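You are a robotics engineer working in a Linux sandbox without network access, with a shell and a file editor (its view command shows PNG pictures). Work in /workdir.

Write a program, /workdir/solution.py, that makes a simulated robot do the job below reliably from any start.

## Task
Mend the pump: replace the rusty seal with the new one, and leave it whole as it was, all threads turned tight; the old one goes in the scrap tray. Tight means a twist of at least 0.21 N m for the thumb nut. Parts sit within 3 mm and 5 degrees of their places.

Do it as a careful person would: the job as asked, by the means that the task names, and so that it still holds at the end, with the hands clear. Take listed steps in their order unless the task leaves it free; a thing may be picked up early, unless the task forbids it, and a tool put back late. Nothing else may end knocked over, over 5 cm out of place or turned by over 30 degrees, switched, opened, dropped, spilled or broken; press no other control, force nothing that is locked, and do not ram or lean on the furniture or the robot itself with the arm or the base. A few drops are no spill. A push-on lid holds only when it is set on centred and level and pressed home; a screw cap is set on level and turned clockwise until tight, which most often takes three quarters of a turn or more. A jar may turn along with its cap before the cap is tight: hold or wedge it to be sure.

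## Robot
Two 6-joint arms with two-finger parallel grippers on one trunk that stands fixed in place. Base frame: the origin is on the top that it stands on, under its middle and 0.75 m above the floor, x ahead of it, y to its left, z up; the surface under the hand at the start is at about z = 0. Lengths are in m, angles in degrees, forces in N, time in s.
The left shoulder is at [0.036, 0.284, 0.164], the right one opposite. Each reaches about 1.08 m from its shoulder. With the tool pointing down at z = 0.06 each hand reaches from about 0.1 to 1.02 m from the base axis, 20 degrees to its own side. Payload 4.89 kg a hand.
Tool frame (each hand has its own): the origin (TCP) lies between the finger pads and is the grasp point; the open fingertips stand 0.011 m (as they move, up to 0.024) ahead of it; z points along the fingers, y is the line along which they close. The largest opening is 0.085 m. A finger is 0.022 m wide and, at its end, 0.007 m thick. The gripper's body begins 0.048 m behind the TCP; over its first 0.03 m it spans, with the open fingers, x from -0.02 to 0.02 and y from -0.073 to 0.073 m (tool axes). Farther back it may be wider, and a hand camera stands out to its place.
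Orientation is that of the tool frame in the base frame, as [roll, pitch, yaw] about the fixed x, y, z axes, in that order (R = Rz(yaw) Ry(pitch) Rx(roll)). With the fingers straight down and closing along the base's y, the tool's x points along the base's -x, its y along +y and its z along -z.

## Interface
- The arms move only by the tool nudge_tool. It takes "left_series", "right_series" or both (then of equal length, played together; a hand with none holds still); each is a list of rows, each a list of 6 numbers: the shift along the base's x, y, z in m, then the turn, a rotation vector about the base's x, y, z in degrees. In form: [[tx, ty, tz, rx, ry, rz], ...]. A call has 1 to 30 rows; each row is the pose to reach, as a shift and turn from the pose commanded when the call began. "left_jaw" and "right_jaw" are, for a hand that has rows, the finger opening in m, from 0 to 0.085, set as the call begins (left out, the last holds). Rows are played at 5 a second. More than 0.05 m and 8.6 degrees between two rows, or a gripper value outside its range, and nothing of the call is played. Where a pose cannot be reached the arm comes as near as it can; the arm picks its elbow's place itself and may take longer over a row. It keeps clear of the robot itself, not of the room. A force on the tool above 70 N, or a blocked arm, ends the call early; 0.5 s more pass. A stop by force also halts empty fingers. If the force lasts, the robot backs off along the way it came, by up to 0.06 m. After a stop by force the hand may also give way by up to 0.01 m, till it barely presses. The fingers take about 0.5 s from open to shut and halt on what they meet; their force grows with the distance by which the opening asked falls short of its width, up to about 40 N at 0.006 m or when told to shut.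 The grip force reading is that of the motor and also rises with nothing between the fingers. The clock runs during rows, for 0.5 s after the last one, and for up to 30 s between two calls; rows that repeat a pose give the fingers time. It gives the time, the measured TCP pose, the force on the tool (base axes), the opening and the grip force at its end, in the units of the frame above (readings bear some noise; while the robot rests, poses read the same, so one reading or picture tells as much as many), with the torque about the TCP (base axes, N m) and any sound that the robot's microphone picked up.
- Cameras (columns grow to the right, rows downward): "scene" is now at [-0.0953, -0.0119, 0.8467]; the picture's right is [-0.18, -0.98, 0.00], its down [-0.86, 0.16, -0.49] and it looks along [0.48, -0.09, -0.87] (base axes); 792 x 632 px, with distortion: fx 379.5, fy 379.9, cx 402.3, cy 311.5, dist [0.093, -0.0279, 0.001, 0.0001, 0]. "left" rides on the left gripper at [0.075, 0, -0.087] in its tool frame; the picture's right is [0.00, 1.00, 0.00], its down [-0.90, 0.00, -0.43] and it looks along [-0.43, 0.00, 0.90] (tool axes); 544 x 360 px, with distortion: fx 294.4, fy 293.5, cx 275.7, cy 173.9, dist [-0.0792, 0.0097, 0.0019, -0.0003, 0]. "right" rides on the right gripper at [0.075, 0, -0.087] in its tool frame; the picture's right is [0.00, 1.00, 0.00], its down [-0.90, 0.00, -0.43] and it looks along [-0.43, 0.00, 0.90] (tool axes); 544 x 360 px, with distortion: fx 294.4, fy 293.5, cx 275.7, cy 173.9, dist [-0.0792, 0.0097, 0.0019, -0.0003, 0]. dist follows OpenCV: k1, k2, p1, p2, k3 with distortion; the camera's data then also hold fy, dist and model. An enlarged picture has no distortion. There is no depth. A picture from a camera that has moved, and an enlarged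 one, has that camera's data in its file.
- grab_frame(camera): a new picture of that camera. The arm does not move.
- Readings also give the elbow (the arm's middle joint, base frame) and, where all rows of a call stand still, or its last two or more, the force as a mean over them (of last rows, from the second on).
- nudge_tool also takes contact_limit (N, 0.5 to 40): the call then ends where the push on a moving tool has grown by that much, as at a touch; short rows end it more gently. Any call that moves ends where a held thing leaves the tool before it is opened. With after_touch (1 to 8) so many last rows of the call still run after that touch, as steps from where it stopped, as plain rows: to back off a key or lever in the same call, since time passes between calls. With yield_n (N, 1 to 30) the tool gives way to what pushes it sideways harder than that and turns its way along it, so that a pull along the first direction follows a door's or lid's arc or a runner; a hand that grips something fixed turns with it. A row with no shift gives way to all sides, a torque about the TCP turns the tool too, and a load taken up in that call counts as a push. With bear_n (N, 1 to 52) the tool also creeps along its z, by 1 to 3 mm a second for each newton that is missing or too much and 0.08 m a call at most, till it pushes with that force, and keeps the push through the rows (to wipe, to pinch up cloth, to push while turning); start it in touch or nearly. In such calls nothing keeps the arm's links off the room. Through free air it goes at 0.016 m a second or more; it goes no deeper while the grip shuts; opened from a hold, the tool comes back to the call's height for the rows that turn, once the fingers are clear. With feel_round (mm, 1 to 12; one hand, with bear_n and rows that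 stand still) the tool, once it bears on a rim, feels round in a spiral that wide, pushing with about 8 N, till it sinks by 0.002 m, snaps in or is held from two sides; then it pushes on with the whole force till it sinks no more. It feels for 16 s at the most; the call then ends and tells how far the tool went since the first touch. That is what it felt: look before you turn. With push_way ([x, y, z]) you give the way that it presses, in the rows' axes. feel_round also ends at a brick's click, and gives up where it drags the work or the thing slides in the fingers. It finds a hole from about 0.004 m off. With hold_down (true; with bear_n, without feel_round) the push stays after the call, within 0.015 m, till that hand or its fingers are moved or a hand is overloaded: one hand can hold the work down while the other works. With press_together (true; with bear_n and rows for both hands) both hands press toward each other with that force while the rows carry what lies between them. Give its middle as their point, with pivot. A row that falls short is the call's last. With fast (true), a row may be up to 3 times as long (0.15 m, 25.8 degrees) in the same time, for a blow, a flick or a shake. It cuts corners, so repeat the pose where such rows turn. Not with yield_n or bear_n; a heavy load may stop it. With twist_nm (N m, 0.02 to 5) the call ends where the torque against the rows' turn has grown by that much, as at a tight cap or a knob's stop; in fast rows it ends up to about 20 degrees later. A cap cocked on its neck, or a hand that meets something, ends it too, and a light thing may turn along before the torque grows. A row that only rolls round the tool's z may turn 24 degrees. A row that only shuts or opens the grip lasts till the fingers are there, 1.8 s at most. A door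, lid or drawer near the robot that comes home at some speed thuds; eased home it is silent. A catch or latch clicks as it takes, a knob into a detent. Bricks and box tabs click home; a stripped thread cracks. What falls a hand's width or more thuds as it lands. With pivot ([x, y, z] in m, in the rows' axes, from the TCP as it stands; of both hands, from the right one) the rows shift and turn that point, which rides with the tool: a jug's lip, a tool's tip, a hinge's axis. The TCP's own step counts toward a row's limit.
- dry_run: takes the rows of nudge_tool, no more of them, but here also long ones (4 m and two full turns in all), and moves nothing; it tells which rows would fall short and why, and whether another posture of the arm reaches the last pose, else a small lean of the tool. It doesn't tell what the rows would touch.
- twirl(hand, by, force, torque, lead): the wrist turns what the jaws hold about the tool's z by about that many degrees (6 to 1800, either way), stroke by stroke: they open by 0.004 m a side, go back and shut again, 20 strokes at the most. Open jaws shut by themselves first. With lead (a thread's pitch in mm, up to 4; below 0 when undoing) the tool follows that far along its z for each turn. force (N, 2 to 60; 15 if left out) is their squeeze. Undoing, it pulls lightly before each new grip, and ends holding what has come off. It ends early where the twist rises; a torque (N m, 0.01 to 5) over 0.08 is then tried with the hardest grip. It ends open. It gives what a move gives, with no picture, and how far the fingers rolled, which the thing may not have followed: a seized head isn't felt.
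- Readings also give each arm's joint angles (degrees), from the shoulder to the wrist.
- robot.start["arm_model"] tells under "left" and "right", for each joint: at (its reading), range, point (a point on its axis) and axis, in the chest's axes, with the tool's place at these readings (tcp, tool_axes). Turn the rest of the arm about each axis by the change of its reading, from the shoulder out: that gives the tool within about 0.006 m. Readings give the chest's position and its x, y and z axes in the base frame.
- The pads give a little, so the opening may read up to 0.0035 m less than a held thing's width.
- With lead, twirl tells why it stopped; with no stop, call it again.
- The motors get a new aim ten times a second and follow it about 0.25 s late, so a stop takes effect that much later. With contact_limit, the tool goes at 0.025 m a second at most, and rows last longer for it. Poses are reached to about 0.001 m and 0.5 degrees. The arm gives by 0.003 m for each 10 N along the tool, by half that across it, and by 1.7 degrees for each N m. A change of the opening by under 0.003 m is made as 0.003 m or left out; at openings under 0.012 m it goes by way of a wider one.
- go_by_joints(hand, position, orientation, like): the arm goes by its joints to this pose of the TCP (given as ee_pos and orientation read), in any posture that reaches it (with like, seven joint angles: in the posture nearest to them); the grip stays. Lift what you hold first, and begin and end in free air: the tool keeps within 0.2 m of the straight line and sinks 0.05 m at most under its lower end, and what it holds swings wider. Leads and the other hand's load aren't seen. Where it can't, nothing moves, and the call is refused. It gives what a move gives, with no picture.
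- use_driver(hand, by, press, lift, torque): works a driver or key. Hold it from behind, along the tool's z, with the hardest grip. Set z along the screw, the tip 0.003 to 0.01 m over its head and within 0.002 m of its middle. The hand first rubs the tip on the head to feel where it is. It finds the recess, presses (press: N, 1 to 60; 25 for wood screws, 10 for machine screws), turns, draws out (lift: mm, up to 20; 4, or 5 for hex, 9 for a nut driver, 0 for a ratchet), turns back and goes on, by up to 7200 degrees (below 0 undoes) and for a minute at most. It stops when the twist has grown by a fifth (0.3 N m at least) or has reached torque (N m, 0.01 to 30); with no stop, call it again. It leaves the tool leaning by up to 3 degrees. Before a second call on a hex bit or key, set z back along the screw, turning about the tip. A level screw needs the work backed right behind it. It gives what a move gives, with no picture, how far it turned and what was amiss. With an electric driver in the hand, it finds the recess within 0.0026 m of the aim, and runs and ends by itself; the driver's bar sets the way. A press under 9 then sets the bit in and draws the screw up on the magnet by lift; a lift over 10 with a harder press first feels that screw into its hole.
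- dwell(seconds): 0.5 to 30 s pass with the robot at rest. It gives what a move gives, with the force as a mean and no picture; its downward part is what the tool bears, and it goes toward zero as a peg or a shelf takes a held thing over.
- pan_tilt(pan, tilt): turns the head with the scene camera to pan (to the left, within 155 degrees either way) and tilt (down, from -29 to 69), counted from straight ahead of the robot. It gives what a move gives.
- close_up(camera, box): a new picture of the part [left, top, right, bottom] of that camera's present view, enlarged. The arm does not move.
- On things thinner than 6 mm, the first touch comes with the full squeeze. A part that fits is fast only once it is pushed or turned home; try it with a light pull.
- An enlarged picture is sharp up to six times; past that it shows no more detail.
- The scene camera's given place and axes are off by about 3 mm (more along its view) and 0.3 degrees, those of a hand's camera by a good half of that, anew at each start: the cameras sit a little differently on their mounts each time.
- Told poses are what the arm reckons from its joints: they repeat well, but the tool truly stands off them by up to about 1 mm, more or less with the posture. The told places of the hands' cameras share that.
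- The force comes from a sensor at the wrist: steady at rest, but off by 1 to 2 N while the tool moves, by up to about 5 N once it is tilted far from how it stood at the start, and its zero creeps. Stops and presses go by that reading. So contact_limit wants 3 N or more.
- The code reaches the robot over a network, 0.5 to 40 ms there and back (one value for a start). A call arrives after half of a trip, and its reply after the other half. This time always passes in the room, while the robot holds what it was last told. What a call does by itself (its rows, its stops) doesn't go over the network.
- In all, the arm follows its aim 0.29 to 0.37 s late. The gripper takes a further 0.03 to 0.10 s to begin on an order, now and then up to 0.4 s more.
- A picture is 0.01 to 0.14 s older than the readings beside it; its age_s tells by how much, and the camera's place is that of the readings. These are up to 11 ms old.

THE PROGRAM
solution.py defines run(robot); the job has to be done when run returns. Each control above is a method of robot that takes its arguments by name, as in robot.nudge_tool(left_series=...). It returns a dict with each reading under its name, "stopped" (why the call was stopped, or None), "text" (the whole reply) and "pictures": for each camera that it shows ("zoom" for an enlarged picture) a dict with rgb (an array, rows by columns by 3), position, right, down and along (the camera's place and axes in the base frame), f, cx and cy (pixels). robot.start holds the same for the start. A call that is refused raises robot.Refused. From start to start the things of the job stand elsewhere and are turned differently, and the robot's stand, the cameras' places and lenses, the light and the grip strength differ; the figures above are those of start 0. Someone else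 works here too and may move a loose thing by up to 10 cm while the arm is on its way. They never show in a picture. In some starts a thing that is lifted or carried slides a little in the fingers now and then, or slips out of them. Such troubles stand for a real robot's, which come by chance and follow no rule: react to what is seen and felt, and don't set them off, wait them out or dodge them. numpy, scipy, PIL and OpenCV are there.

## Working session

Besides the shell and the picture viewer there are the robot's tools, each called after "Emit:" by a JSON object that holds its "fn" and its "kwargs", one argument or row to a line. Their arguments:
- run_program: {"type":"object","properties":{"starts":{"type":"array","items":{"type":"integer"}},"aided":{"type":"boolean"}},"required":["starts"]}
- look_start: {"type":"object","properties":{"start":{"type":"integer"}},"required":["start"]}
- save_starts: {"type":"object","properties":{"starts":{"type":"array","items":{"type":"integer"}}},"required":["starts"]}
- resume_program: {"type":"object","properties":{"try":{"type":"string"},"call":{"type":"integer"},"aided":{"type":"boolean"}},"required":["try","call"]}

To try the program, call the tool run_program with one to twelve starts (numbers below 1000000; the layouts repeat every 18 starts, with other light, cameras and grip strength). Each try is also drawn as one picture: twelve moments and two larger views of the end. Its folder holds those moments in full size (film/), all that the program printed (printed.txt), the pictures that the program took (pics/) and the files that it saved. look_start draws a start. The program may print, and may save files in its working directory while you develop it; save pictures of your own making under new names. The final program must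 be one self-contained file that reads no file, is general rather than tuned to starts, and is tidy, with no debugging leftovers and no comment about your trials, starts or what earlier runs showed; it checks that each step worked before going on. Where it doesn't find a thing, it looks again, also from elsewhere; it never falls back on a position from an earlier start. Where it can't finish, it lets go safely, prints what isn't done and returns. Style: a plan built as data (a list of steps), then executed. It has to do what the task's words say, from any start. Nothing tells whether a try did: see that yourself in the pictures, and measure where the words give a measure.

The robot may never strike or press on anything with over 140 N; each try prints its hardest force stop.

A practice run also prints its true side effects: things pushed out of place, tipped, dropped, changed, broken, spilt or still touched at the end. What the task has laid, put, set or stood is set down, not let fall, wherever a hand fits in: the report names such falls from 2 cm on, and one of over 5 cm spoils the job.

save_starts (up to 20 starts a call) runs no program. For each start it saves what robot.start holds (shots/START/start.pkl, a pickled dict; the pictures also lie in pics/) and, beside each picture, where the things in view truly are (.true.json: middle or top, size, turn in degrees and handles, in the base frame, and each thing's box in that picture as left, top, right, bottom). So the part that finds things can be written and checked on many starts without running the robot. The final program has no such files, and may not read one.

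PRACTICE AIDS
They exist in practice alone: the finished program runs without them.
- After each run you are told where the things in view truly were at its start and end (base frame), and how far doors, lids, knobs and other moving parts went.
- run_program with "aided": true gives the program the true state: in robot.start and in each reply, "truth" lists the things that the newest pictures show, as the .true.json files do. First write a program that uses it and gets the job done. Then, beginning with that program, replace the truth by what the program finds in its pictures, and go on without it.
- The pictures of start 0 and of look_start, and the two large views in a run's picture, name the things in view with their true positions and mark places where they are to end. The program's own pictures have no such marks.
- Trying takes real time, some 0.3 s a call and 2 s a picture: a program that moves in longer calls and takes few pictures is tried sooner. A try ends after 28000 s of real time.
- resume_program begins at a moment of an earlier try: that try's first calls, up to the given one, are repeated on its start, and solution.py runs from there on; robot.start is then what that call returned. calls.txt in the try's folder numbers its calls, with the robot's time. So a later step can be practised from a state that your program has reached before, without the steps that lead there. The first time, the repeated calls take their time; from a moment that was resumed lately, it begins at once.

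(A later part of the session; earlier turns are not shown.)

```bash
cd /workdir/dev; wc -l p*.py mock.py trace.py harness.py; cat p1_geom.py
```

```text
  253 p1_geom.py
  274 p2_vision.py
  114 p3_hand.py
  257 p4_bench.py
  503 p5_job.py
  125 mock.py
   38 trace.py
   48 harness.py
 1612 total
"""Mend the pump: strip it, scrap the rusty seal, fit the new one and build the pump up again.

Lengths are in metres and angles in degrees, in the robot's base frame unless stated.
"""
import heapq
from dataclasses import dataclass, field

import cv2
import numpy as np
from scipy.spatial.transform import Rotation

UP = np.array([0.0, 0.0, 1.0])


class Trouble(Exception):
    """Something could not be done."""


# ---------------------------------------------------------------- geometry

def unit(v):
    return v / np.maximum(np.linalg.norm(v, axis=-1, keepdims=True), 1e-12)


def wrap(angle, period=360.0):
    return (angle + period / 2) % period - period / 2


def heading(angle):
    """Level unit vector(s) at that azimuth."""
    a = np.radians(angle)
    return np.stack([np.cos(a), np.sin(a), np.zeros_like(a)], -1)


def azimuth(v):
    return np.degrees(np.arctan2(v[..., 1], v[..., 0]))


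def turn(rotvec):
    return Rotation.from_rotvec(rotvec, degrees=True).as_matrix()


def turn_between(a, b):
    """Rotation vector that takes orientation a to orientation b."""
    return Rotation.from_matrix(b @ a.T).as_rotvec(degrees=True)


def swing(a, b):
    """Smallest rotation that takes direction a to direction b."""
    axis = np.cross(a, b)
    if np.linalg.norm(axis) < 1e-9:
        return np.eye(3) if a @ b > 0 else turn(180 * unit(np.cross(a, [0.6, 0.8, 0.1])))
    return turn(unit(axis) * np.degrees(np.arctan2(np.linalg.norm(axis), a @ b)))


def tool_down(yaw, lean=0.0):
    """Tool pointing down with its camera towards azimuth yaw; lean tips the wrist that way."""
    x, y = heading(yaw), heading(yaw - 90.0)
    return turn(-lean * y) @ np.stack([x, y, -UP], 1)


def at_height(p, z):
    return np.array([p[0], p[1], z], float)


def gap_xy(a, b):
    return float(np.hypot(a[0] - b[0], a[1] - b[1]))


@dataclass
class Pose:
    p: np.ndarray
    R: np.ndarray = field(default_factory=lambda: np.eye(3))

    def __mul__(self, other):
        return Pose(self.p + self.R @ other.p, self.R @ other.R)

    def inverse(self):
        return Pose(-self.R.T @ self.p, self.R.T)

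    def apply(self, points):
        return np.asarray(points) @ self.R.T + self.p

    def shifted(self, d):
        return Pose(self.p + d, self.R)

    def backed(self, distance):
        """The pose drawn back along its own z."""
        return self.shifted(-distance * self.R[:, 2])

    @property
    def yaw(self):
        return float(azimuth(self.R[:, 0]))

    @property
    def tilt(self):
        return float(np.degrees(np.arccos(np.clip(self.R[2, 2], -1, 1))))


def standing(p, yaw=0.0):
    return Pose(np.array(p, float), turn(yaw * UP))


# An obstacle is a function that gives the signed distance of points from a solid.

def outside(excess):
    return np.linalg.norm(np.maximum(excess, 0), axis=-1) + np.minimum(excess.max(-1), 0)


def solid_box(pose, low, high):
    middle, half = (np.array(high) + low) / 2, (np.array(high) - low) / 2
    return lambda P: outside(np.abs((P - pose.p) @ pose.R - middle) - half)


def rings_mm(*rows):
    """A shape: upright rings, one a row, each as x, y, outer radius, bore radius, bottom and top."""
    return np.array(rows, float).reshape(-1, 6) / 1000


def solid_rings(shape, pose):
    x, y, radius, bore, low, high = shape.T

    def distance(P):
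        Q = ((P - pose.p) @ pose.R)[..., None, :]
        r = np.hypot(Q[..., 0] - x, Q[..., 1] - y)
        across = np.maximum(r - radius, np.where(bore > 0, bore - r, -1))
        return outside(np.stack([across, np.maximum(low - Q[..., 2], Q[..., 2] - high)], -1)).min(-1)
    return distance


def rod_distance(P, a, b, radius):
    along = np.clip(((P - a) * (b - a)).sum(-1) / ((b - a) ** 2).sum(-1), 0, 1)
    return np.linalg.norm(P - a - along[..., None] * (b - a), axis=-1) - radius


def solid_rod(a, b, radius):
    return lambda P: rod_distance(P, np.asarray(a), np.asarray(b), radius)


def solid_tray(pose):
    outer = solid_box(pose, (-0.06, -0.05, 0), (0.06, 0.05, 0.028))
    hollow = solid_box(pose, (-0.055, -0.045, 0.004), (0.055, 0.045, 1))
    return lambda P: np.maximum(outer(P), -hollow(P))


def solid_easel(pose):
    """The leaflet: a board that leans back from its front edge, whose right end is at pose."""
    def distance(P):
        x, y, z = np.moveaxis((P - pose.p) @ pose.R, -1, 0)
        return np.maximum.reduce([0.574 * z - 0.819 * x, z - 0.27, -y, y - 0.43, x - 0.2])
    return distance


MAST = [solid_rings(rings_mm((0, 0, 48, 0, 0, 90)), standing([0, 0, 0])),
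        solid_box(standing([0, 0, 0]), (-0.12, -0.027, 0.085), (0.071, 0.027, 0.118)),
        solid_rod((0, 0, 0.11), (-0.15, 0, 0.75), 0.02)]


# ---------------------------------------------------------------- the arms' shape

def tip_reach(gap):
    """How far the fingertips stand ahead of the TCP at that opening."""
    return float(np.interp(gap, [0.0, 0.02, 0.04, 0.06, 0.085], [0.024, 0.0235, 0.022, 0.0185, 0.011]))


def gripper_balls(gap):
    """Balls (x, y, z, radius), in tool axes, that wrap the fingers, the gripper and its camera."""
    tip, half = tip_reach(gap), gap / 2
    balls = [(0, 0, z, 0.042) for z in (-0.11, -0.135, -0.16, -0.185)]
    balls += [(0.078, 0, -0.099, 0.022), (0.052, 0, -0.112, 0.018), (0, 0, -0.085, 0.028)]
    for side in (-1, 1):
        for x in (-0.007, 0.007):
            balls += [(x, side * (half + 0.0035), tip - 0.004, 0.004),
                      (x, side * (half + 0.006), tip - 0.013, 0.007),
                      (x * 0.7, side * (half + 0.009), tip - 0.028, 0.010)]
        balls += [(0, side * (half + 0.013), tip - 0.046, 0.016),
                  (0, side * (half / 2 + 0.032), tip - 0.067, 0.02),
                  (0, side * (half / 3 + 0.042), tip - 0.088, 0.02)]
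    return np.array(balls)


class ArmShape:
    """Kinematics and bulk of one arm, with its elbow up."""
    UPPER, FORE, SIDE, WRIST, TOOL, SHOULDER_Z = 0.425, 0.392, 0.134, 0.1, 0.2422, 0.164

    def __init__(self, start, side):
        self.sign = 1.0 if side == "right" else -1.0
        self.base = at_height(start["arm_model"][side]["point"][0], self.SHOULDER_Z)

    def axes(self, p, z):
        """The arm's forward and sideways directions, and the axis of its last joint but one."""
        d = p - self.TOOL * z - self.base
        radius = np.maximum(np.hypot(d[..., 0], d[..., 1]), self.SIDE + 1e-6)
        forward = heading(azimuth(d) - self.sign * np.degrees(np.arcsin(self.SIDE / radius)))
        aside = self.sign * np.cross(UP, forward)
        return forward, aside, self.sign * unit(np.cross(z, aside))

    def roll(self, pose):
        """Angle of the last joint about the tool's z; zero is the middle of its range."""
        z, home = pose.R[:, 2], -self.axes(pose.p, pose.R[:, 2])[2]
        return float(np.degrees(np.arctan2(np.cross(home, pose.R[:, 0]) @ z, home @ pose.R[:, 0])))

    def rolled(self, p, z, roll):
        x = turn(roll * z) @ -self.axes(p, z)[2]
        return Pose(p, np.stack([x, np.cross(z, x), z], 1))

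    def links(self, p, z):
        """For tool places p and directions z: the links as rods, and whether the arm gets there."""
        forward, aside, axis = self.axes(p, z)
        wrist3 = p - self.TOOL * z
        wrist2 = wrist3 - self.WRIST * axis
        wrist1 = wrist2 - 0.127 * aside
        out, up = ((wrist1 - self.base) * forward).sum(-1), wrist1[..., 2] - self.SHOULDER_Z
        span = np.hypot(out, up)
        spread = (self.UPPER ** 2 + span ** 2 - self.FORE ** 2) / (2 * self.UPPER * span)
        lean = np.arctan2(out, up) - np.arccos(np.clip(spread, -1, 1))
        elbow = self.base + self.UPPER * (np.sin(lean)[..., None] * forward + np.cos(lean)[..., None] * UP)
        base = np.broadcast_to(self.base, elbow.shape)
        rods = [(base - 0.15 * UP, base + 0.01 * UP, 0.066),
                (base, base + 0.15 * aside, 0.06),
                (base + 0.138 * aside, elbow + 0.138 * aside, 0.05),
                (elbow, elbow + 0.15 * aside, 0.06),
                (elbow, wrist1, 0.04),
                (wrist1 - 0.012 * aside, wrist2, 0.042),
                (wrist2 - 0.02 * axis, wrist3, 0.042),
                (wrist3 - 0.02 * z, wrist3 + 0.06 * z, 0.042)]
        return rods, (span > 0.125) & (span < 0.8) & (out > 0.02) & (np.abs((z * aside).sum(-1)) < 0.95)

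    def solids(self, pose, gap):
        rods, _ = self.links(pose.p, pose.R[:, 2])
        reach = max(0.05 + gap / 3, 0.1)
        return [solid_rod(*rod) for rod in rods] + [solid_rod(*pose.apply([[0, 0, -0.1], [0, 0, -0.07]]), reach)]

    def clearance(self, poses, gap, obstacles, load=None):
        """For each tool pose, the room between the arm and the bench, the obstacles or itself.

        The fingers are guided more finely than the rest, so their room counts five times over.
        """
        p, R = np.array([q.p for q in poses]), np.array([q.R for q in poses])
        rods, reachable = self.links(p, R[:, :, 2])
        balls = gripper_balls(gap) if load is None else np.vstack([gripper_balls(gap), load])
        hand = p[:, None] + np.einsum("nij,kj->nki", R, balls[:, :3])
        points, radii = [hand], [balls[:, 3]]
        for (a, b, radius), count in zip(rods[1:], (3, 7, 3, 9, 4, 4, 3)):
            points.append(a[:, None] + np.linspace(0, 1, count)[:, None] * (b - a)[:, None])
            radii.append(np.full(count, radius))
        points, radii = np.concatenate(points, 1), np.concatenate(radii)
        distance = np.min([points[..., 2]] + [solid(points) for solid in obstacles], 0)
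        least = np.where(reachable, ((distance - radii) * np.where(radii < 0.011, 5, 1)).min(1), -1.0)
        for a, b, radius in rods[:5]:
            least = np.minimum(least, (rod_distance(hand, a[:, None], b[:, None], radius) - balls[:, 3]).min(1))
        return least
```

```bash
cd /workdir/dev; cat p2_vision.py p3_hand.py
```

```text
# ---------------------------------------------------------------- pictures

# Colours, as ranges of log(red / green), log(blue / green) and brightness.
COLOURS = {"teal": ((-1.2, -0.1, 20), (-0.25, 0.3, 150)),
           "blue": ((-1.5, 0.38, 25), (-0.2, 2.0, 255)),
           "brass": ((0.0, -4.0, 25), (0.6, -0.5, 255)),
           "red": ((0.7, -0.6, 25), (3.0, 0.3, 255)),
           "rust": ((0.31, -0.5, 35), (0.65, -0.12, 170)),
           "white": ((-0.09, -0.18, 70), (0.1, 0.1, 255)),
           "dark": ((-0.25, -0.3, 0), (0.25, 0.35, 62))}


class View:
    """A picture of a hand's camera. seat is the camera's told pose on the tool, mount its correction."""

    def __init__(self, picture, seat, mount, gap):
        self.image = cv2.GaussianBlur(np.asarray(picture["rgb"], np.float32), (0, 0), 0.9)
        self.focal = np.array([picture["f"], picture.get("fy", picture["f"])], float)
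        self.middle = np.array([picture["cx"], picture["cy"]], float)
        self.dist = np.array(picture.get("dist", np.zeros(5)), float)
        axes = Rotation.from_matrix(np.array([picture[k] for k in ("right", "down", "along")], float).T)
        told = Pose(np.array(picture["position"], float), axes.as_matrix())
        self.camera, self.tool, self.gap = told * mount, told * seat.inverse(), gap
        logs = np.log(self.image + 4)
        self.tints = np.dstack([logs[..., 0] - logs[..., 1], logs[..., 2] - logs[..., 1], self.image.mean(-1)])

    def mask(self, colour):
        return cv2.inRange(self.tints, *COLOURS[colour]).astype(np.float32) / 255

    def project(self, P):
        Q = (P - self.camera.p) @ self.camera.R
        x, y = np.moveaxis(np.clip(Q[..., :2] / np.maximum(Q[..., 2:], 1e-6), -1.6, 1.6), -1, 0)
        (k1, k2, p1, p2, k3), r2 = self.dist, x * x + y * y
        scale = 1 + r2 * (k1 + r2 * (k2 + r2 * k3))
        bent = np.stack([x * scale + 2 * p1 * x * y + p2 * (r2 + 2 * x * x),
                         y * scale + 2 * p2 * x * y + p1 * (r2 + 2 * y * y)], -1)
        return bent * self.focal + self.middle

    def sample(self, image, P):
        """The image's values where the points, in rows and columns, show in the picture."""
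        u, v = np.moveaxis(self.project(P).astype(np.float32), -1, 0)
        return cv2.remap(image, u, v, cv2.INTER_LINEAR, borderMode=cv2.BORDER_REPLICATE)

    def pixel_size(self, p):
        return float(np.linalg.norm(p - self.camera.p) / self.focal[0])

    def shows(self, P):
        """Which points lie within the picture and not behind a finger."""
        uv = self.project(P)
        seen = ((uv > 2) & (uv < np.array(self.image.shape[1::-1]) - 3)).all(-1)
        seen &= (P - self.camera.p) @ self.camera.R[:, 2] > 0.02
        local = self.tool.inverse()
        eye, Q = local.apply(self.camera.p), local.apply(P)
        for back in np.arange(0.0, 0.072, 0.004):
            t = (tip_reach(self.gap) - back - eye[2]) / np.maximum(Q[..., 2] - eye[2], 1e-6)
            x, y = np.abs(eye[0] + t * (Q[..., 0] - eye[0])), np.abs(eye[1] + t * (Q[..., 1] - eye[1]))
            half_width, inner, outer = ((0.012, self.gap / 2, self.gap / 2 + 0.009 + 0.45 * back) if back < 0.04
                                        else (0.022, self.gap / 2 * (0.09 - back) / 0.05, 0.085))
            seen &= ~((t < 1) & (x < half_width) & (y > inner) & (y < outer))
        return seen


# ---------------------------------------------------------------- round things and their edges

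def behind(shape, P, eye, skin=0.0004):
    """Which points the shape hides from the eye; all in the shape's own frame."""
    x, y, radius, bore, low, high = shape.T
    way = eye - P
    rise = np.where(np.abs(way[:, 2:]) < 1e-9, 1e-9, way[:, 2:])
    t0, t1 = np.sort(np.clip([(low + skin - P[:, 2:]) / rise, (high - skin - P[:, 2:]) / rise], 0, 1), 0)
    px, py, wx, wy = P[:, :1] - x, P[:, 1:2] - y, way[:, :1], way[:, 1:2]
    nearest = np.clip(-(px * wx + py * wy) / (wx * wx + wy * wy + 1e-12), t0, t1)
    r0, r1, r_least = (np.hypot(px + t * wx, py + t * wy) for t in (t0, t1, nearest))
    return ((t1 > t0) & (r_least < radius - skin) & (np.maximum(r0, r1) > np.where(bore > 0, bore + skin, 0))).any(1)


def outline(shape, eye, spacing=0.0022):
    """Points on the shape's edges as seen from the eye, and the edges' directions there."""
    circles = [(x, y, r, z) for x, y, *radii, low, high in shape for r in radii for z in (low, high) if r > 0]
    points, directions = [], []
    for x, y, r, z in (circle for circle in circles if circles.count(circle) == 1):
        out = heading(np.linspace(0, 360, int(2 * np.pi * r / spacing) + 8, endpoint=False))
        points.append(r * out + (x, y, z))
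        directions.append(np.cross(UP, out))
    for x, y, radius, _, low, high in shape:
        centre = np.array([x, y, 0.0])
        if gap_xy(eye, centre) > radius:
            flank = azimuth(eye - centre) + np.degrees(np.arccos(radius / gap_xy(eye, centre))) * np.array([-1, 1])
            for z in np.arange(low + spacing / 2, high, spacing):
                points.append(centre + radius * heading(flank) + z * UP)
                directions.append(np.array([UP, UP]))
    return np.concatenate(points), np.concatenate(directions)


def in_sight(view, P, bodies):
    """Which points show in the view, clear of the bodies, given as (shape, pose)."""
    seen = view.shows(P)
    for shape, pose in bodies:
        local = pose.inverse()
        seen[seen] = ~behind(shape, local.apply(P[seen]), local.apply(view.camera.p))
    return seen


def visible_edges(view, shape, pose, others=()):
    """The edge points that show in the view, and at each the direction across the edge."""
    points, directions = outline(shape, pose.inverse().apply(view.camera.p))
    P = pose.apply(points)
    across = np.cross(unit(P - view.camera.p), directions @ pose.R.T)
    seen = in_sight(view, P, [(shape, pose), *others]) & (np.linalg.norm(across, axis=1) > 0.25)
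    return P[seen], unit(across[seen])


def contrast(a, b):
    """How unlike two colours are; a change of hue counts for more than one of brightness."""
    d = a - b
    grey = d.mean(-1)
    return np.sqrt(grey ** 2 + 2.5 * ((d - grey[..., None]) ** 2).sum(-1))


def edge_offsets(view, P, across, reach):
    """How far from each point the picture has its edge, and how distinct that is, from 0 to 1."""
    pixel = view.pixel_size(P.mean(0))
    step = max(pixel / 2, reach / 12)
    s = np.arange(-int(max(reach, 1.5 * pixel) / step) - 3, int(max(reach, 1.5 * pixel) / step) + 4) * step
    colours = view.sample(view.image, P[:, None] + s[:, None] * across[:, None])
    slope = contrast(colours[:, 4:], colours[:, :-4]) / (colours.mean((1, 2))[:, None] + 25)
    s, rows = s[2:-2], np.arange(len(P))
    inner = slope[:, 1:-1]
    peaks = np.where((inner >= slope[:, :-2]) & (inner > slope[:, 2:]), inner, 0)
    best = np.argmax(np.sqrt(peaks) / (1 + (s[1:-1] / s[-1]) ** 2), 1)
    before, at, after = (slope[rows, best + k] for k in range(3))
    offset = s[best + 1] + step * np.clip(0.5 * (before - after) / np.minimum(before - 2 * at + after, -1e-9), -1, 1)
    return offset, np.clip((peaks[rows, best] - 0.025) / 0.06, 0, 1)


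@dataclass
class Fit:
    """Where a shape's edges agree best with the pictures, and how many of them do."""
    pose: Pose
    matched: float
    count: int
    mount: Pose = None

    @property
    def share(self):
        return self.matched / max(self.count, 30)


def fit_edges(views, shape, pose, slack, others=(), axes=np.eye(3), reaches=(2, 1.2, 0.7, 0.5, 0.4), mount_slack=(0, 0)):
    """Move the shape till its edges lie on those in the views.

    slack is how far it may be expected to be off, as a shift (m) and a turn (degrees) along and about
    the axes. With mount_slack (m, degrees) the camera's seat on the hand is corrected as well.
    """
    sigma = np.r_[slack[:3], np.radians(slack[3:]), [mount_slack[0]] * 3, [np.radians(mount_slack[1])] * 3]
    total, mount, lift = np.zeros(12), Pose(np.zeros(3)), shape[:, 4:].mean() * UP
    for reach in np.array(reaches) / 1000:
        pivot, rows, offsets, weights, matched, count = pose.apply(lift), [], [], [], 0.0, 0
        for view in views:
            P, N = visible_edges(view, shape, pose, others)
            if len(P) < 5:
                continue
            offset, distinct = edge_offsets(view, P, N, reach)
            tolerance = max(reach / 2, 0.7 * view.pixel_size(pivot))
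            eye = view.camera
            rows.append(np.hstack([N @ axes, np.cross(P - pivot, N) @ axes, -N @ eye.R, -np.cross(P - eye.p, N) @ eye.R]))
            offsets.append(offset)
            weights.append(distinct / tolerance ** 2)
            matched += float((distinct * np.exp(-0.5 * (offset / (1.5 * tolerance)) ** 2)).sum())
            count += len(P)
        if not rows:
            break
        J, offset, weight = np.vstack(rows) * sigma, np.concatenate(offsets), np.concatenate(weights)
        step = np.zeros(12)
        for _ in range(4):
            w = 0.3 * weight / (1 + weight * (offset - J @ step) ** 2)
            step = np.linalg.solve(J.T @ (J * w[:, None]) + np.eye(12), J.T @ (w * offset) - total)
        total += step
        shift, spin, eye_shift, eye_spin = (step * sigma).reshape(4, 3)
        rotation = turn(np.degrees(axes @ spin))
        pose = Pose(pivot + axes @ shift + rotation @ (pose.p - pivot), rotation @ pose.R)
        if any(mount_slack):
            change = Pose(eye_shift, turn(np.degrees(eye_spin)))
            mount = mount * change
            for view in views:
                view.camera = view.camera * change
    return Fit(pose, matched, count, mount)


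def edge_scores(views, shape, pose, shifts, blur, others=()):
    """For each shift of the shape, how well its edges agree with the views, to within the blur."""
    scores = np.zeros(len(shifts))
    for view in views:
        P, N = visible_edges(view, shape, pose, others)
        if len(P):
            image = cv2.GaussianBlur(view.image, (0, 0), max(0.5 * blur / view.pixel_size(pose.p), 0.3))
            a, b = (view.sample(image, shifts[:, None] + P + side * 0.7 * blur * N) for side in (-1, 1))
            scores += np.tanh(contrast(a, b) / (0.3 * (a + b).mean(-1) / 2 + 8)).sum(1)
    return scores


def grid(radius, step, first=np.array([1.0, 0, 0]), second=np.array([0, 1.0, 0])):
    """Points of a square grid that lie within the radius."""
    s = np.arange(-int(radius / step), int(radius / step) + 1) * step
    points = (s[:, None, None] * first + s[None, :, None] * second).reshape(-1, 3)
    return points[np.linalg.norm(points, axis=1) <= radius]


def patch(x0, x1, y0, y1, step=0.003):
    """Points that fill a level rectangle."""
    x, y = np.meshgrid(np.arange(x0, x1, step) + step / 2, np.arange(y0, y1, step) + step / 2, indexing="ij")
    return np.stack([x, y, np.zeros_like(x)], -1)


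def annulus(inner, outer):
    points = grid(outer, (outer - inner) / 5)
    return points[np.linalg.norm(points, axis=1) >= inner]


# ---------------------------------------------------------------- finding things by their colours

def blocked(P, eye, solids, margin=0.004):
    """Which points lie in a solid or behind one, as seen from the eye."""
    rise = np.r_[np.arange(0.0, 0.06, 0.008), np.arange(0.06, 0.3, 0.02)]
    Q = P[:, None] + np.minimum(rise / (eye[2] - P[:, 2:]), 0.8)[..., None] * (eye - P)[:, None]
    return np.any([(distance(Q) < margin).any(1) for distance in solids], 0)


class Chart:
    """Views laid flat on a level grid."""

    def __init__(self, views, bounds, step):
        self.views, self.step, self.cells = views, step, patch(*bounds, step)

    def layer(self, colour, z, known=()):
        """The share of the views that show the colour at each cell, leaving out what known solids hide."""
        P = self.cells + z * UP
        total, count = np.zeros(P.shape[:2], np.float32), np.zeros(P.shape[:2], np.float32)
        for view in self.views:
            seen, mask = view.shows(P), view.sample(view.mask(colour), P)
            if known:
                near = seen & (cv2.dilate(total + mask, np.ones((3, 3))) > 0)
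                seen[near] = ~blocked(P[near], view.camera.p, known)
            total, count = total + mask * seen, count + seen
        return total / np.maximum(count, 1)

    def bare(self):
        """The cells at which some view shows the bare bench: the commonest tint around the robot."""
        bare = np.zeros(self.cells.shape[:2], bool)
        for view in self.views:
            seen, tints = view.shows(self.cells), view.sample(view.tints, self.cells)
            usual = np.median(tints[seen & (np.abs(self.cells[..., 0] - 0.3) < 0.25)], 0)
            bare |= seen & (np.abs(tints - usual)[..., :2] < (0.06, 0.085)).all(-1) & (tints[..., 2] > 0.55 * usual[2])
        return cv2.medianBlur(bare.astype(np.uint8), 3) > 0

    def match(self, marks, yaws=(0.0,)):
        """How well a pattern fits at each cell, and at which yaw. A mark is (layer, points, weight)."""
        scores = np.zeros((len(yaws), *self.cells.shape[:2]), np.float32)
        for score, yaw in zip(scores, yaws):
            for layer, points, weight in marks:
                cells = np.rint(points.reshape(-1, 3) @ turn(yaw * UP).T / self.step).astype(int)[:, :2]
                half = np.abs(cells).max(0)
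                kernel = np.zeros(2 * half + 1, np.float32)
                np.add.at(kernel, tuple((cells + half).T), weight / len(cells))
                score += cv2.filter2D(layer, -1, kernel, borderType=cv2.BORDER_CONSTANT)
        return scores.max(0), np.asarray(yaws)[scores.argmax(0)]

    def best(self, marks, yaws=(0.0,), allowed=True):
        """The pose at which a pattern fits best, and its score."""
        scores, yaws = self.match(marks, yaws)
        cell = np.unravel_index(np.argmax(np.where(allowed, scores, -np.inf)), scores.shape)
        return standing(self.cells[cell], yaws[cell]), float(scores[cell])


# ---------------------------------------------------------------- a hand and its camera

ROLL_LIMIT = 168.0


class Hand:
    """One arm with its gripper. It keeps track of the pose that it was last told to hold."""

    def __init__(self, robot, side):
        self.robot, self.side = robot, side
        self.shape = ArmShape(robot.start, side)
        self.read(robot.start)
        self.aim = self.pose

    def read(self, reply):
        def reading(name):
            return np.array(reply[f"{self.side}_{name}"], float)
        self.pose = Pose(reading("ee_pos"), Rotation.from_euler("xyz", reading("orientation"), degrees=True).as_matrix())
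        self.force, self.torque, self.gap = reading("ft_force"), reading("ft_torque"), float(reading("finger_gap"))
        self.stopped = reply.get("stopped")
        if any(key.startswith(f"{self.side} hand out of reach") for key in reply):
            self.stopped = self.stopped or "a pose was out of reach"

    @property
    def roll(self):
        return self.shape.roll(self.aim)

    def row(self, pose):
        return np.r_[pose.p - self.aim.p, turn_between(self.aim.R, pose.R)]

    def series(self, rows):
        return {f"{self.side}_series": np.round(rows, 6).tolist()}

    def reaches(self, poses):
        """Whether the arm can go over to the first of these poses and on through the others."""
        poses = self.line(Pose(at_height(self.aim.p, max(self.aim.p[2], poses[0].p[2])), self.aim.R), poses[0], 0.1) + poses
        picks = np.unique(np.linspace(0, len(poses) - 1, 30).round().astype(int))
        reply = self.robot.dry_run(**self.series([self.row(poses[i]) for i in picks]))
        return f"{self.side} hand would fall short" not in reply

    def play(self, rows, jaw=None, **options):
        """Play one call's rows; returns why it stopped early, or None."""
        if jaw is not None:
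            options[f"{self.side}_jaw"] = float(jaw)
        self.read(self.robot.nudge_tool(**self.series(rows), **options))
        shift, rotation = rows[-1][:3], rows[-1][3:]
        if not self.stopped:
            self.aim = Pose(self.aim.p + shift, turn(rotation) @ self.aim.R)
        elif "on the row's line" in self.stopped:
            self.aim = self.aim.shifted(unit(shift) * ((self.pose.p - self.aim.p) @ unit(shift)))
        else:
            self.aim = self.pose
        return self.stopped

    def settle(self):
        """In free air the readings scatter about the aim, so they show where it really lies."""
        error = 0.3 * self.row(self.pose)
        self.aim = Pose(self.aim.p + error[:3], turn(error[3:]) @ self.aim.R)

    def line(self, start, goal, step=0.04):
        """Poses along the straight way, with the wrist rolling the way that keeps it within its range."""
        z0, z1 = start.R[:, 2], goal.R[:, 2]
        roll0, roll1 = self.shape.roll(start), self.shape.roll(goal)
        count = int(np.ceil(max(np.linalg.norm(goal.p - start.p) / step, abs(roll1 - roll0) / 8.0, 1)))
        while True:
            poses = [self.shape.rolled(start.p + t * (goal.p - start.p), unit(z0 + t * (z1 - z0)),
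                                       roll0 + t * (roll1 - roll0)) for t in np.arange(1, count + 1) / count]
            if max(np.linalg.norm(turn_between(a.R, b.R)) for a, b in zip([start] + poses, poses)) < 8.4:
                return poses
            count += 1 + count // 8

    def move(self, goal, jaw=None, step=0.04, rest=1, **options):
        """Go straight to the goal, by that step a row, and rest there for so many rows."""
        poses = self.line(self.aim, goal, step) + [goal] * rest
        while poses:
            rows = [self.row(poses.pop(0))]
            while poses and len(rows) < 30 and np.linalg.norm(self.row(poses[0])[3:]) < 165:
                rows.append(self.row(poses.pop(0)))
            if self.play(rows, jaw, **options):
                break
            jaw = None
        return self.stopped

    def spin(self, angle, jaw, lead=0.0, rate=23.0, **options):
        """Set the jaw, then roll about the tool's z while going along it by lead for each turn."""
        z, count = self.aim.R[:, 2], max(int(np.ceil(abs(angle) / rate)), 1)
        return self.play([np.r_[z * lead / 360, z] * angle * k / count for k in range(count + 1)], jaw, **options)

    def set_jaw(self, jaw):
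        return self.play([np.zeros(6)], jaw)


class Eye:
    """The camera on a hand."""

    def __init__(self, hand):
        self.hand, self.mount = hand, Pose(np.zeros(3))
        self.lens = View(hand.robot.start["pictures"][hand.side], self.mount, self.mount, 0.0)
        self.seat = hand.pose.inverse() * self.lens.camera

    def look(self, centre=None, radius=None):
        """A picture, enlarged about a ball if one is given."""
        robot, side = self.hand.robot, self.hand.side
        if centre is None:
            picture = robot.grab_frame(camera=side)["pictures"][side]
        else:
            self.lens.camera = self.hand.pose * self.seat
            frame = np.array(self.lens.image.shape[1::-1])
            size = frame * np.clip(2 * radius / self.lens.pixel_size(centre) / frame[1], 0.3, 0.95)
            corner = np.clip(self.lens.project(centre) - size / 2, 0, frame - size)
            picture = robot.close_up(camera=side, box=np.r_[corner, corner + size].astype(int).tolist())["pictures"]["zoom"]
        return View(picture, self.seat, self.mount, self.hand.gap)
```

```bash
cd /workdir/dev; cat p4_bench.py
```

```text
# ---------------------------------------------------------------- the pump and its parts

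STUDS = 0.062 * heading(np.array([0.0, 120.0, 240.0]))
STUD_TOP, PITCH, THREAD = 0.1785, 0.00125, 0.0075
TRAY_FLOOR = 0.004
SEATED, RESTING, HELD, LOST = "seated", "resting", "held", "lost"


def at_studs(*ring):
    return [(*(1000 * stud[:2]), *ring) for stud in STUDS]


HOUSING = rings_mm((0, 0, 53.9, 43.4, 147, 154), (0, 0, 53.9, 36.9, 125, 147), (0, 0, 5, 0, 125, 164),
                   *at_studs(10, 0, 140, 154), *at_studs(4, 0, 154, 178.5))
MOTOR = rings_mm((0, 0, 53.9, 0, 110, 125), (0, 0, 64, 0, 0, 110))


@dataclass(eq=False)
class Part:
    """A loose part. Its frame has its origin in the middle of its foot, with z along its axis."""
    name: str
    shape: np.ndarray
    colours: tuple          # one for each ring
    seat: Pose              # its place in the pump
    handle: int             # the ring by which it is taken
    tips: float             # how near its foot the fingertips may come
    symmetry: float = 0.0   # the turn after which it looks the same; 0 if it is round
    state: str = SEATED
    pose: Pose = None

    @property
    def width(self):
        return 2 * self.shape[self.handle, 2]

    @property
    def jaw(self):
        """The opening with which the fingers come to it and leave it."""
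        return self.width + 0.014

    @property
    def radius(self):
        return float((np.hypot(self.shape[:, 0], self.shape[:, 1]) + self.shape[:, 2]).max())

    @property
    def height(self):
        return float(self.shape[:, 5].max())

    @property
    def middle(self):
        """The middle of its bulk, in its own frame."""
        return np.average(self.shape[:, 4:].mean(1), weights=self.shape[:, 2] ** 2) * UP

    @property
    def centre(self):
        return self.pose.apply(self.middle)

    def lowest(self, pose):
        return float(pose.apply(outline(self.shape, UP)[0])[:, 2].min())

    def colour_share(self, views, pose, others):
        """How much of its surface, at that pose, shows the right colour in the views."""
        out, hits = heading(np.arange(0.0, 360.0, 15.0)), [[0.0]]
        for (x, y, radius, bore, low, high), colour in zip(self.shape, self.colours):
            bands = [(radius, (low + high) / 2)] + [(0.65 * radius + 0.35 * bore, z) for z in (low, high)]
            skin = pose.apply(np.concatenate([r * out + (x, y, z) for r, z in bands]))
            for view in views:
                hits.append(view.sample(view.mask(colour), skin[None])[0][in_sight(view, skin, [(self.shape, pose), *others])])
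        return float(np.concatenate(hits).mean())


def make_parts():
    seal = rings_mm((0, 0, 12.65, 6, 0, 4), (0, 0, 12.9, 6, 4, 12))
    nut = rings_mm((0, 0, 9, 4.4, 0, 5), (0, 0, 13.65, 4.4, 5, 15.7))
    cover = rings_mm((0, 0, 53.8, 20, 0, 7), (0, 0, 24.9, 10.95, 7, 25.7), (0, 0, 15.9, 10.95, 25.7, 44),
                     *at_studs(9.95, 4.65, 0, 7))
    parts = [Part("rusty seal", seal, ("dark", "rust"), standing(0.125 * UP), 1, 0.0035),
             Part("new seal", seal, ("dark", "blue"), standing(0.125 * UP), 1, 0.0035, state=LOST),
             Part("impeller", rings_mm((0, 0, 34.75, 5.65, 0, 2.8), (0, 0, 11.8, 5.65, 2.8, 19.6)),
                  ("brass", "brass"), standing(0.137 * UP), 1, 0.011),
             Part("shaft cap", rings_mm((0, 0, 9.8, 5, 0, 10), (0, 0, 9.8, 0, 10, 13.8)),
                  ("red", "red"), standing(0.157 * UP), 1, 0.003),
             Part("diffuser", rings_mm((0, 0, 40.9, 14, 0, 6.3), (0, 0, 18.8, 14, 6.3, 21.8)),
                  ("white", "white"), standing(0.147 * UP), 1, 0.01),
             Part("cover", cover, ("teal", "teal", "brass") + ("teal",) * 3, standing(0.154 * UP), 2, 0.0295, 120.0)]
    parts += [Part(f"nut {k + 1}", nut, ("brass", "brass"), standing(stud + 0.161 * UP), 1, 0.004)
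              for k, stud in enumerate(STUDS)]
    return {part.name: part for part in parts}


# ---------------------------------------------------------------- what is known of the bench

BENCH_BOUNDS = (-0.2, 0.8, -0.7, 0.7)


class Bench:
    """Where the things on the bench are, as the pictures have shown it."""

    def __init__(self):
        self.parts = make_parts()
        self.pump = self.tray = self.cells = self.room = None
        self.fixtures = list(MAST)

    def bodies(self, but=None):
        """The pump and the parts that are known to rest somewhere, each as (shape, pose)."""
        if self.pump is None:
            return []
        return [(HOUSING, self.pump), (MOTOR, self.pump)] + [
            (part.shape, part.pose) for part in self.parts.values() if part is not but and part.state in (SEATED, RESTING)]

    def obstacles(self):
        solids = self.fixtures + [solid_rings(*body) for body in self.bodies()]
        if self.pump is not None:
            solids += [solid_box(self.pump, (-0.072, -0.03, 0.04), (0, 0.03, 0.11)),
                       solid_box(self.pump, (0, -0.088, 0.12), (0.036, -0.04, 0.152))]
        return solids + ([solid_tray(self.tray)] if self.tray is not None else [])

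    def place_pump(self, pose):
        self.pump = pose
        for part in self.parts.values():
            if part.state == SEATED:
                part.pose = pose * part.seat

    def find_pump(self, views):
        """Find the closed pump by its cover, its inlet, its nuts and its spout."""
        chart = Chart(views, BENCH_BOUNDS, 0.004)
        pose, score = chart.best([(chart.layer("teal", 0.161), annulus(0.028, 0.05), 0.3),
                                  (chart.layer("brass", 0.198), annulus(0.011, 0.016), 0.25),
                                  (chart.layer("brass", 0.177), STUDS[:, None] + grid(0.012, 0.003), 0.25),
                                  (chart.layer("brass", 0.14), patch(0.005, 0.03, -0.085, -0.06), 0.2)],
                                 np.arange(0.0, 360.0, 4.0))
        if score > 0.5:
            self.place_pump(pose)
        return score > 0.5

    def fit_pump(self, views, slack, reaches, others=(), mount_slack=(0, 0)):
        """Bring the pump's place up to date by the housing and, while it is on, the cover. None if it is not there."""
        cover = self.parts["cover"]
        shape, hiding = HOUSING, self.bodies(but=cover)[1:] + list(others)
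        if cover.state == SEATED:
            shape = np.vstack([HOUSING[[0, 3, 4, 5, 6, 7, 8]], cover.shape + cover.seat.p[2] * np.array([0, 0, 0, 0, 1, 1])])
        fit = fit_edges(views, shape, self.pump, (slack, slack, 0, 0, 0, 1000 * slack), hiding,
                        reaches=reaches, mount_slack=mount_slack)
        if fit.share < 0.3:
            return None
        self.place_pump(fit.pose)
        return fit

    def find_tray(self, views, others=()):
        """Find the tray; where it is known already, only if the views show enough of its surroundings."""
        chart, self.tray, before = Chart(views, BENCH_BOUNDS, 0.004), None, self.tray
        brass = chart.layer("brass", 0.015, self.obstacles() + list(others))
        rim = patch(-0.08, 0.08, -0.07, 0.07)
        rim = rim[(np.abs(rim[..., :2]) > (0.068, 0.058)).any(-1)]
        pose, score = chart.best([(brass, patch(-0.057, 0.057, -0.047, 0.047), 1), (brass, rim, -1)], np.arange(0.0, 180.0, 4.0))
        self.tray = pose if score > 0.55 else before
        return score > 0.55

    def chart_room(self, views):
        """Chart the bare bench, the wall behind it and the leaflet that stands before the wall."""
        chart = Chart(views, BENCH_BOUNDS, 0.004)
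        bare, white = chart.bare(), chart.layer("white", 0.0)
        self.cells = chart.cells
        self.room = chart.step * cv2.distanceTransform(np.pad(bare, 1).astype(np.uint8), cv2.DIST_L2, 5)[1:-1, 1:-1]
        wall = chart.cells[bare.sum(1) * chart.step > 0.15, 0, 0].max()
        self.fixtures.append(lambda P: wall - P[..., 0])
        bare, edge, beyond = bare.astype(np.float32), patch(0, 0.03, 0, 0.42), patch(0, 0.03, -0.05, 0)
        leaflet, score = chart.best([(white - bare, edge, 1), (bare, edge - (0.03, 0, 0), 1), (bare - white, beyond, 0.3),
                                     (bare, beyond + (0, 0.05, 0), -0.3)],
                                    np.arange(-60.0, 61.0, 3.0), chart.cells[..., 0] < wall - 0.12)
        if score > 1.3:
            self.fixtures.append(solid_easel(leaflet))

    def rule_out(self, p):
        self.room = np.minimum(self.room, np.linalg.norm(self.cells - at_height(p, 0), axis=-1) - 0.04)

    def free_spots(self, part, count=10):
        """Places to set a part down, apart from each other, those in the middle of the open bench first."""
        cells, room = self.cells[::2, ::2].reshape(-1, 3), self.room[::2, ::2].ravel()
        openness = room - 0.15 * np.linalg.norm(cells - self.pump.p, axis=1)
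        cells, centre = cells[room > part.radius + 0.035], cells[np.argmax(openness)]
        cells = cells[np.min([solid(cells + 0.005 * UP) for solid in self.obstacles()], 0) > part.radius + 0.04]
        spots = []
        for cell in cells[np.argsort(np.linalg.norm(cells - centre, axis=1))]:
            if len(spots) < count and all(gap_xy(cell, spot) > 0.04 for spot in spots):
                spots.append(cell)
        return spots

    def sightings(self, part, views, count=3):
        """Places on the bench or in the pump at which the views show a patch like the part, best first."""
        x, y, _ = self.pump.p
        levels = [(BENCH_BOUNDS, 0.01)] + [((x - 0.08, x + 0.08, y - 0.08, y + 0.08), z) for z in (0.134, 0.15, 0.168, 0.186)]
        found, known = [], self.obstacles()
        for bounds, z in levels:
            chart = Chart(views, bounds, 0.003)
            layer = np.sum([chart.layer(colour, z, known) for colour in set(part.colours)], 0)
            scores, _ = chart.match([(layer, grid(0.9 * part.radius, 0.002), 1),
                                     (layer, annulus(part.radius + 0.009, part.radius + 0.02), -1.5)])
            peaks = (scores > 0.12) & (scores == cv2.dilate(scores, np.ones((15, 15))))
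            found += [(score, cell + z * UP) for score, cell in zip(scores[peaks], chart.cells[peaks])]
        best = []
        for _, place in sorted(found, key=lambda item: -item[0]):
            if len(best) < count and all(np.linalg.norm(place - other) > 0.04 for other in best):
                best.append(place)
        return best

    def confirm(self, part, views, slack=(0.002, 0.002, 0, 0, 0, 3.0)):
        """Whether the views show the part about where it is thought to be; if so its pose is corrected."""
        others = self.bodies(but=part)
        fit = fit_edges(views, part.shape, part.pose, slack, others, reaches=(3, 2, 1.2, 0.7, 0.5, 0.4))
        if fit.share < 0.35 or part.colour_share(views, fit.pose, others) < 0.4:
            return False
        part.pose = fit.pose
        return True

    def make_out(self, part, views, place):
        """Work out how the part lies, if it is near that place, from views on several sides of it."""
        reach = 0.012 + 0.4 * part.radius
        points = place + np.concatenate([grid(reach, reach / 8) + z * UP for z in np.arange(-0.02, 0.0201, 0.002)])
        points, votes = points[points[:, 2] > 0.004], 0.0
        for view in views:
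            mask = np.sum([view.mask(colour) for colour in set(part.colours) - {"dark"}], 0)
            votes += view.sample(cv2.GaussianBlur(mask, (0, 0), 0.6 * part.radius / view.pixel_size(place)), points[None])[0]
        centre, others = points[np.argmax(votes)], self.bodies(but=part)
        attitudes = [turn(yaw * UP) for yaw in np.arange(0.0, part.symmetry or 1, 20.0)]
        for tilt, count in ((30, 6), (90, 12), (135, 6), (180, 1)):
            attitudes += [turn(tilt * heading(360.0 * k / count)) for k in range(count)]
        first = 3 + 80 * part.radius
        fits = [fit_edges(views, part.shape, Pose(centre - R @ part.middle, R), (0.005,) * 3 + (12.0,) * 3, others,
                          reaches=np.geomspace(first, 0.6, 7)) for R in attitudes]
        fits = [fit for fit in fits if part.lowest(fit.pose) > -0.003]
        if not fits:
            return False
        pose = max(fits, key=lambda fit: fit.matched + fit.count * (
            0.5 * part.colour_share(views, fit.pose, others) - 0.8)).pose
        if pose.tilt < 12 and abs(pose.p[2]) < 0.003:
            pose = Pose(at_height(pose.p, 0.0), swing(pose.R[:, 2], UP) @ pose.R)
        part.pose = pose
        return self.confirm(part, views)

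    def is_home(self, part):
        """Whether the part was last seen in its place in the pump."""
        error = (self.pump * part.seat).inverse() * part.pose
        return gap_xy(error.p, (0, 0)) < 0.0022 and abs(error.p[2]) < 0.0016 and error.tilt < 3.5

    def on_stud(self, nut):
        """Whether the nut is on one of the studs; if so, that stud becomes its own."""
        for other in self.parts.values():
            error = (self.pump * other.seat).inverse() * nut.pose
            if other.shape is nut.shape and gap_xy(error.p, (0, 0)) < 0.003 and abs(error.p[2]) < 0.012 and error.tilt < 12:
                nut.seat, other.seat = other.seat, nut.seat
                return True
        return False

    def in_tray(self, part):
        return bool((np.abs(self.tray.inverse().apply(part.centre)) < (0.055, 0.045, 0.025)).all())
```

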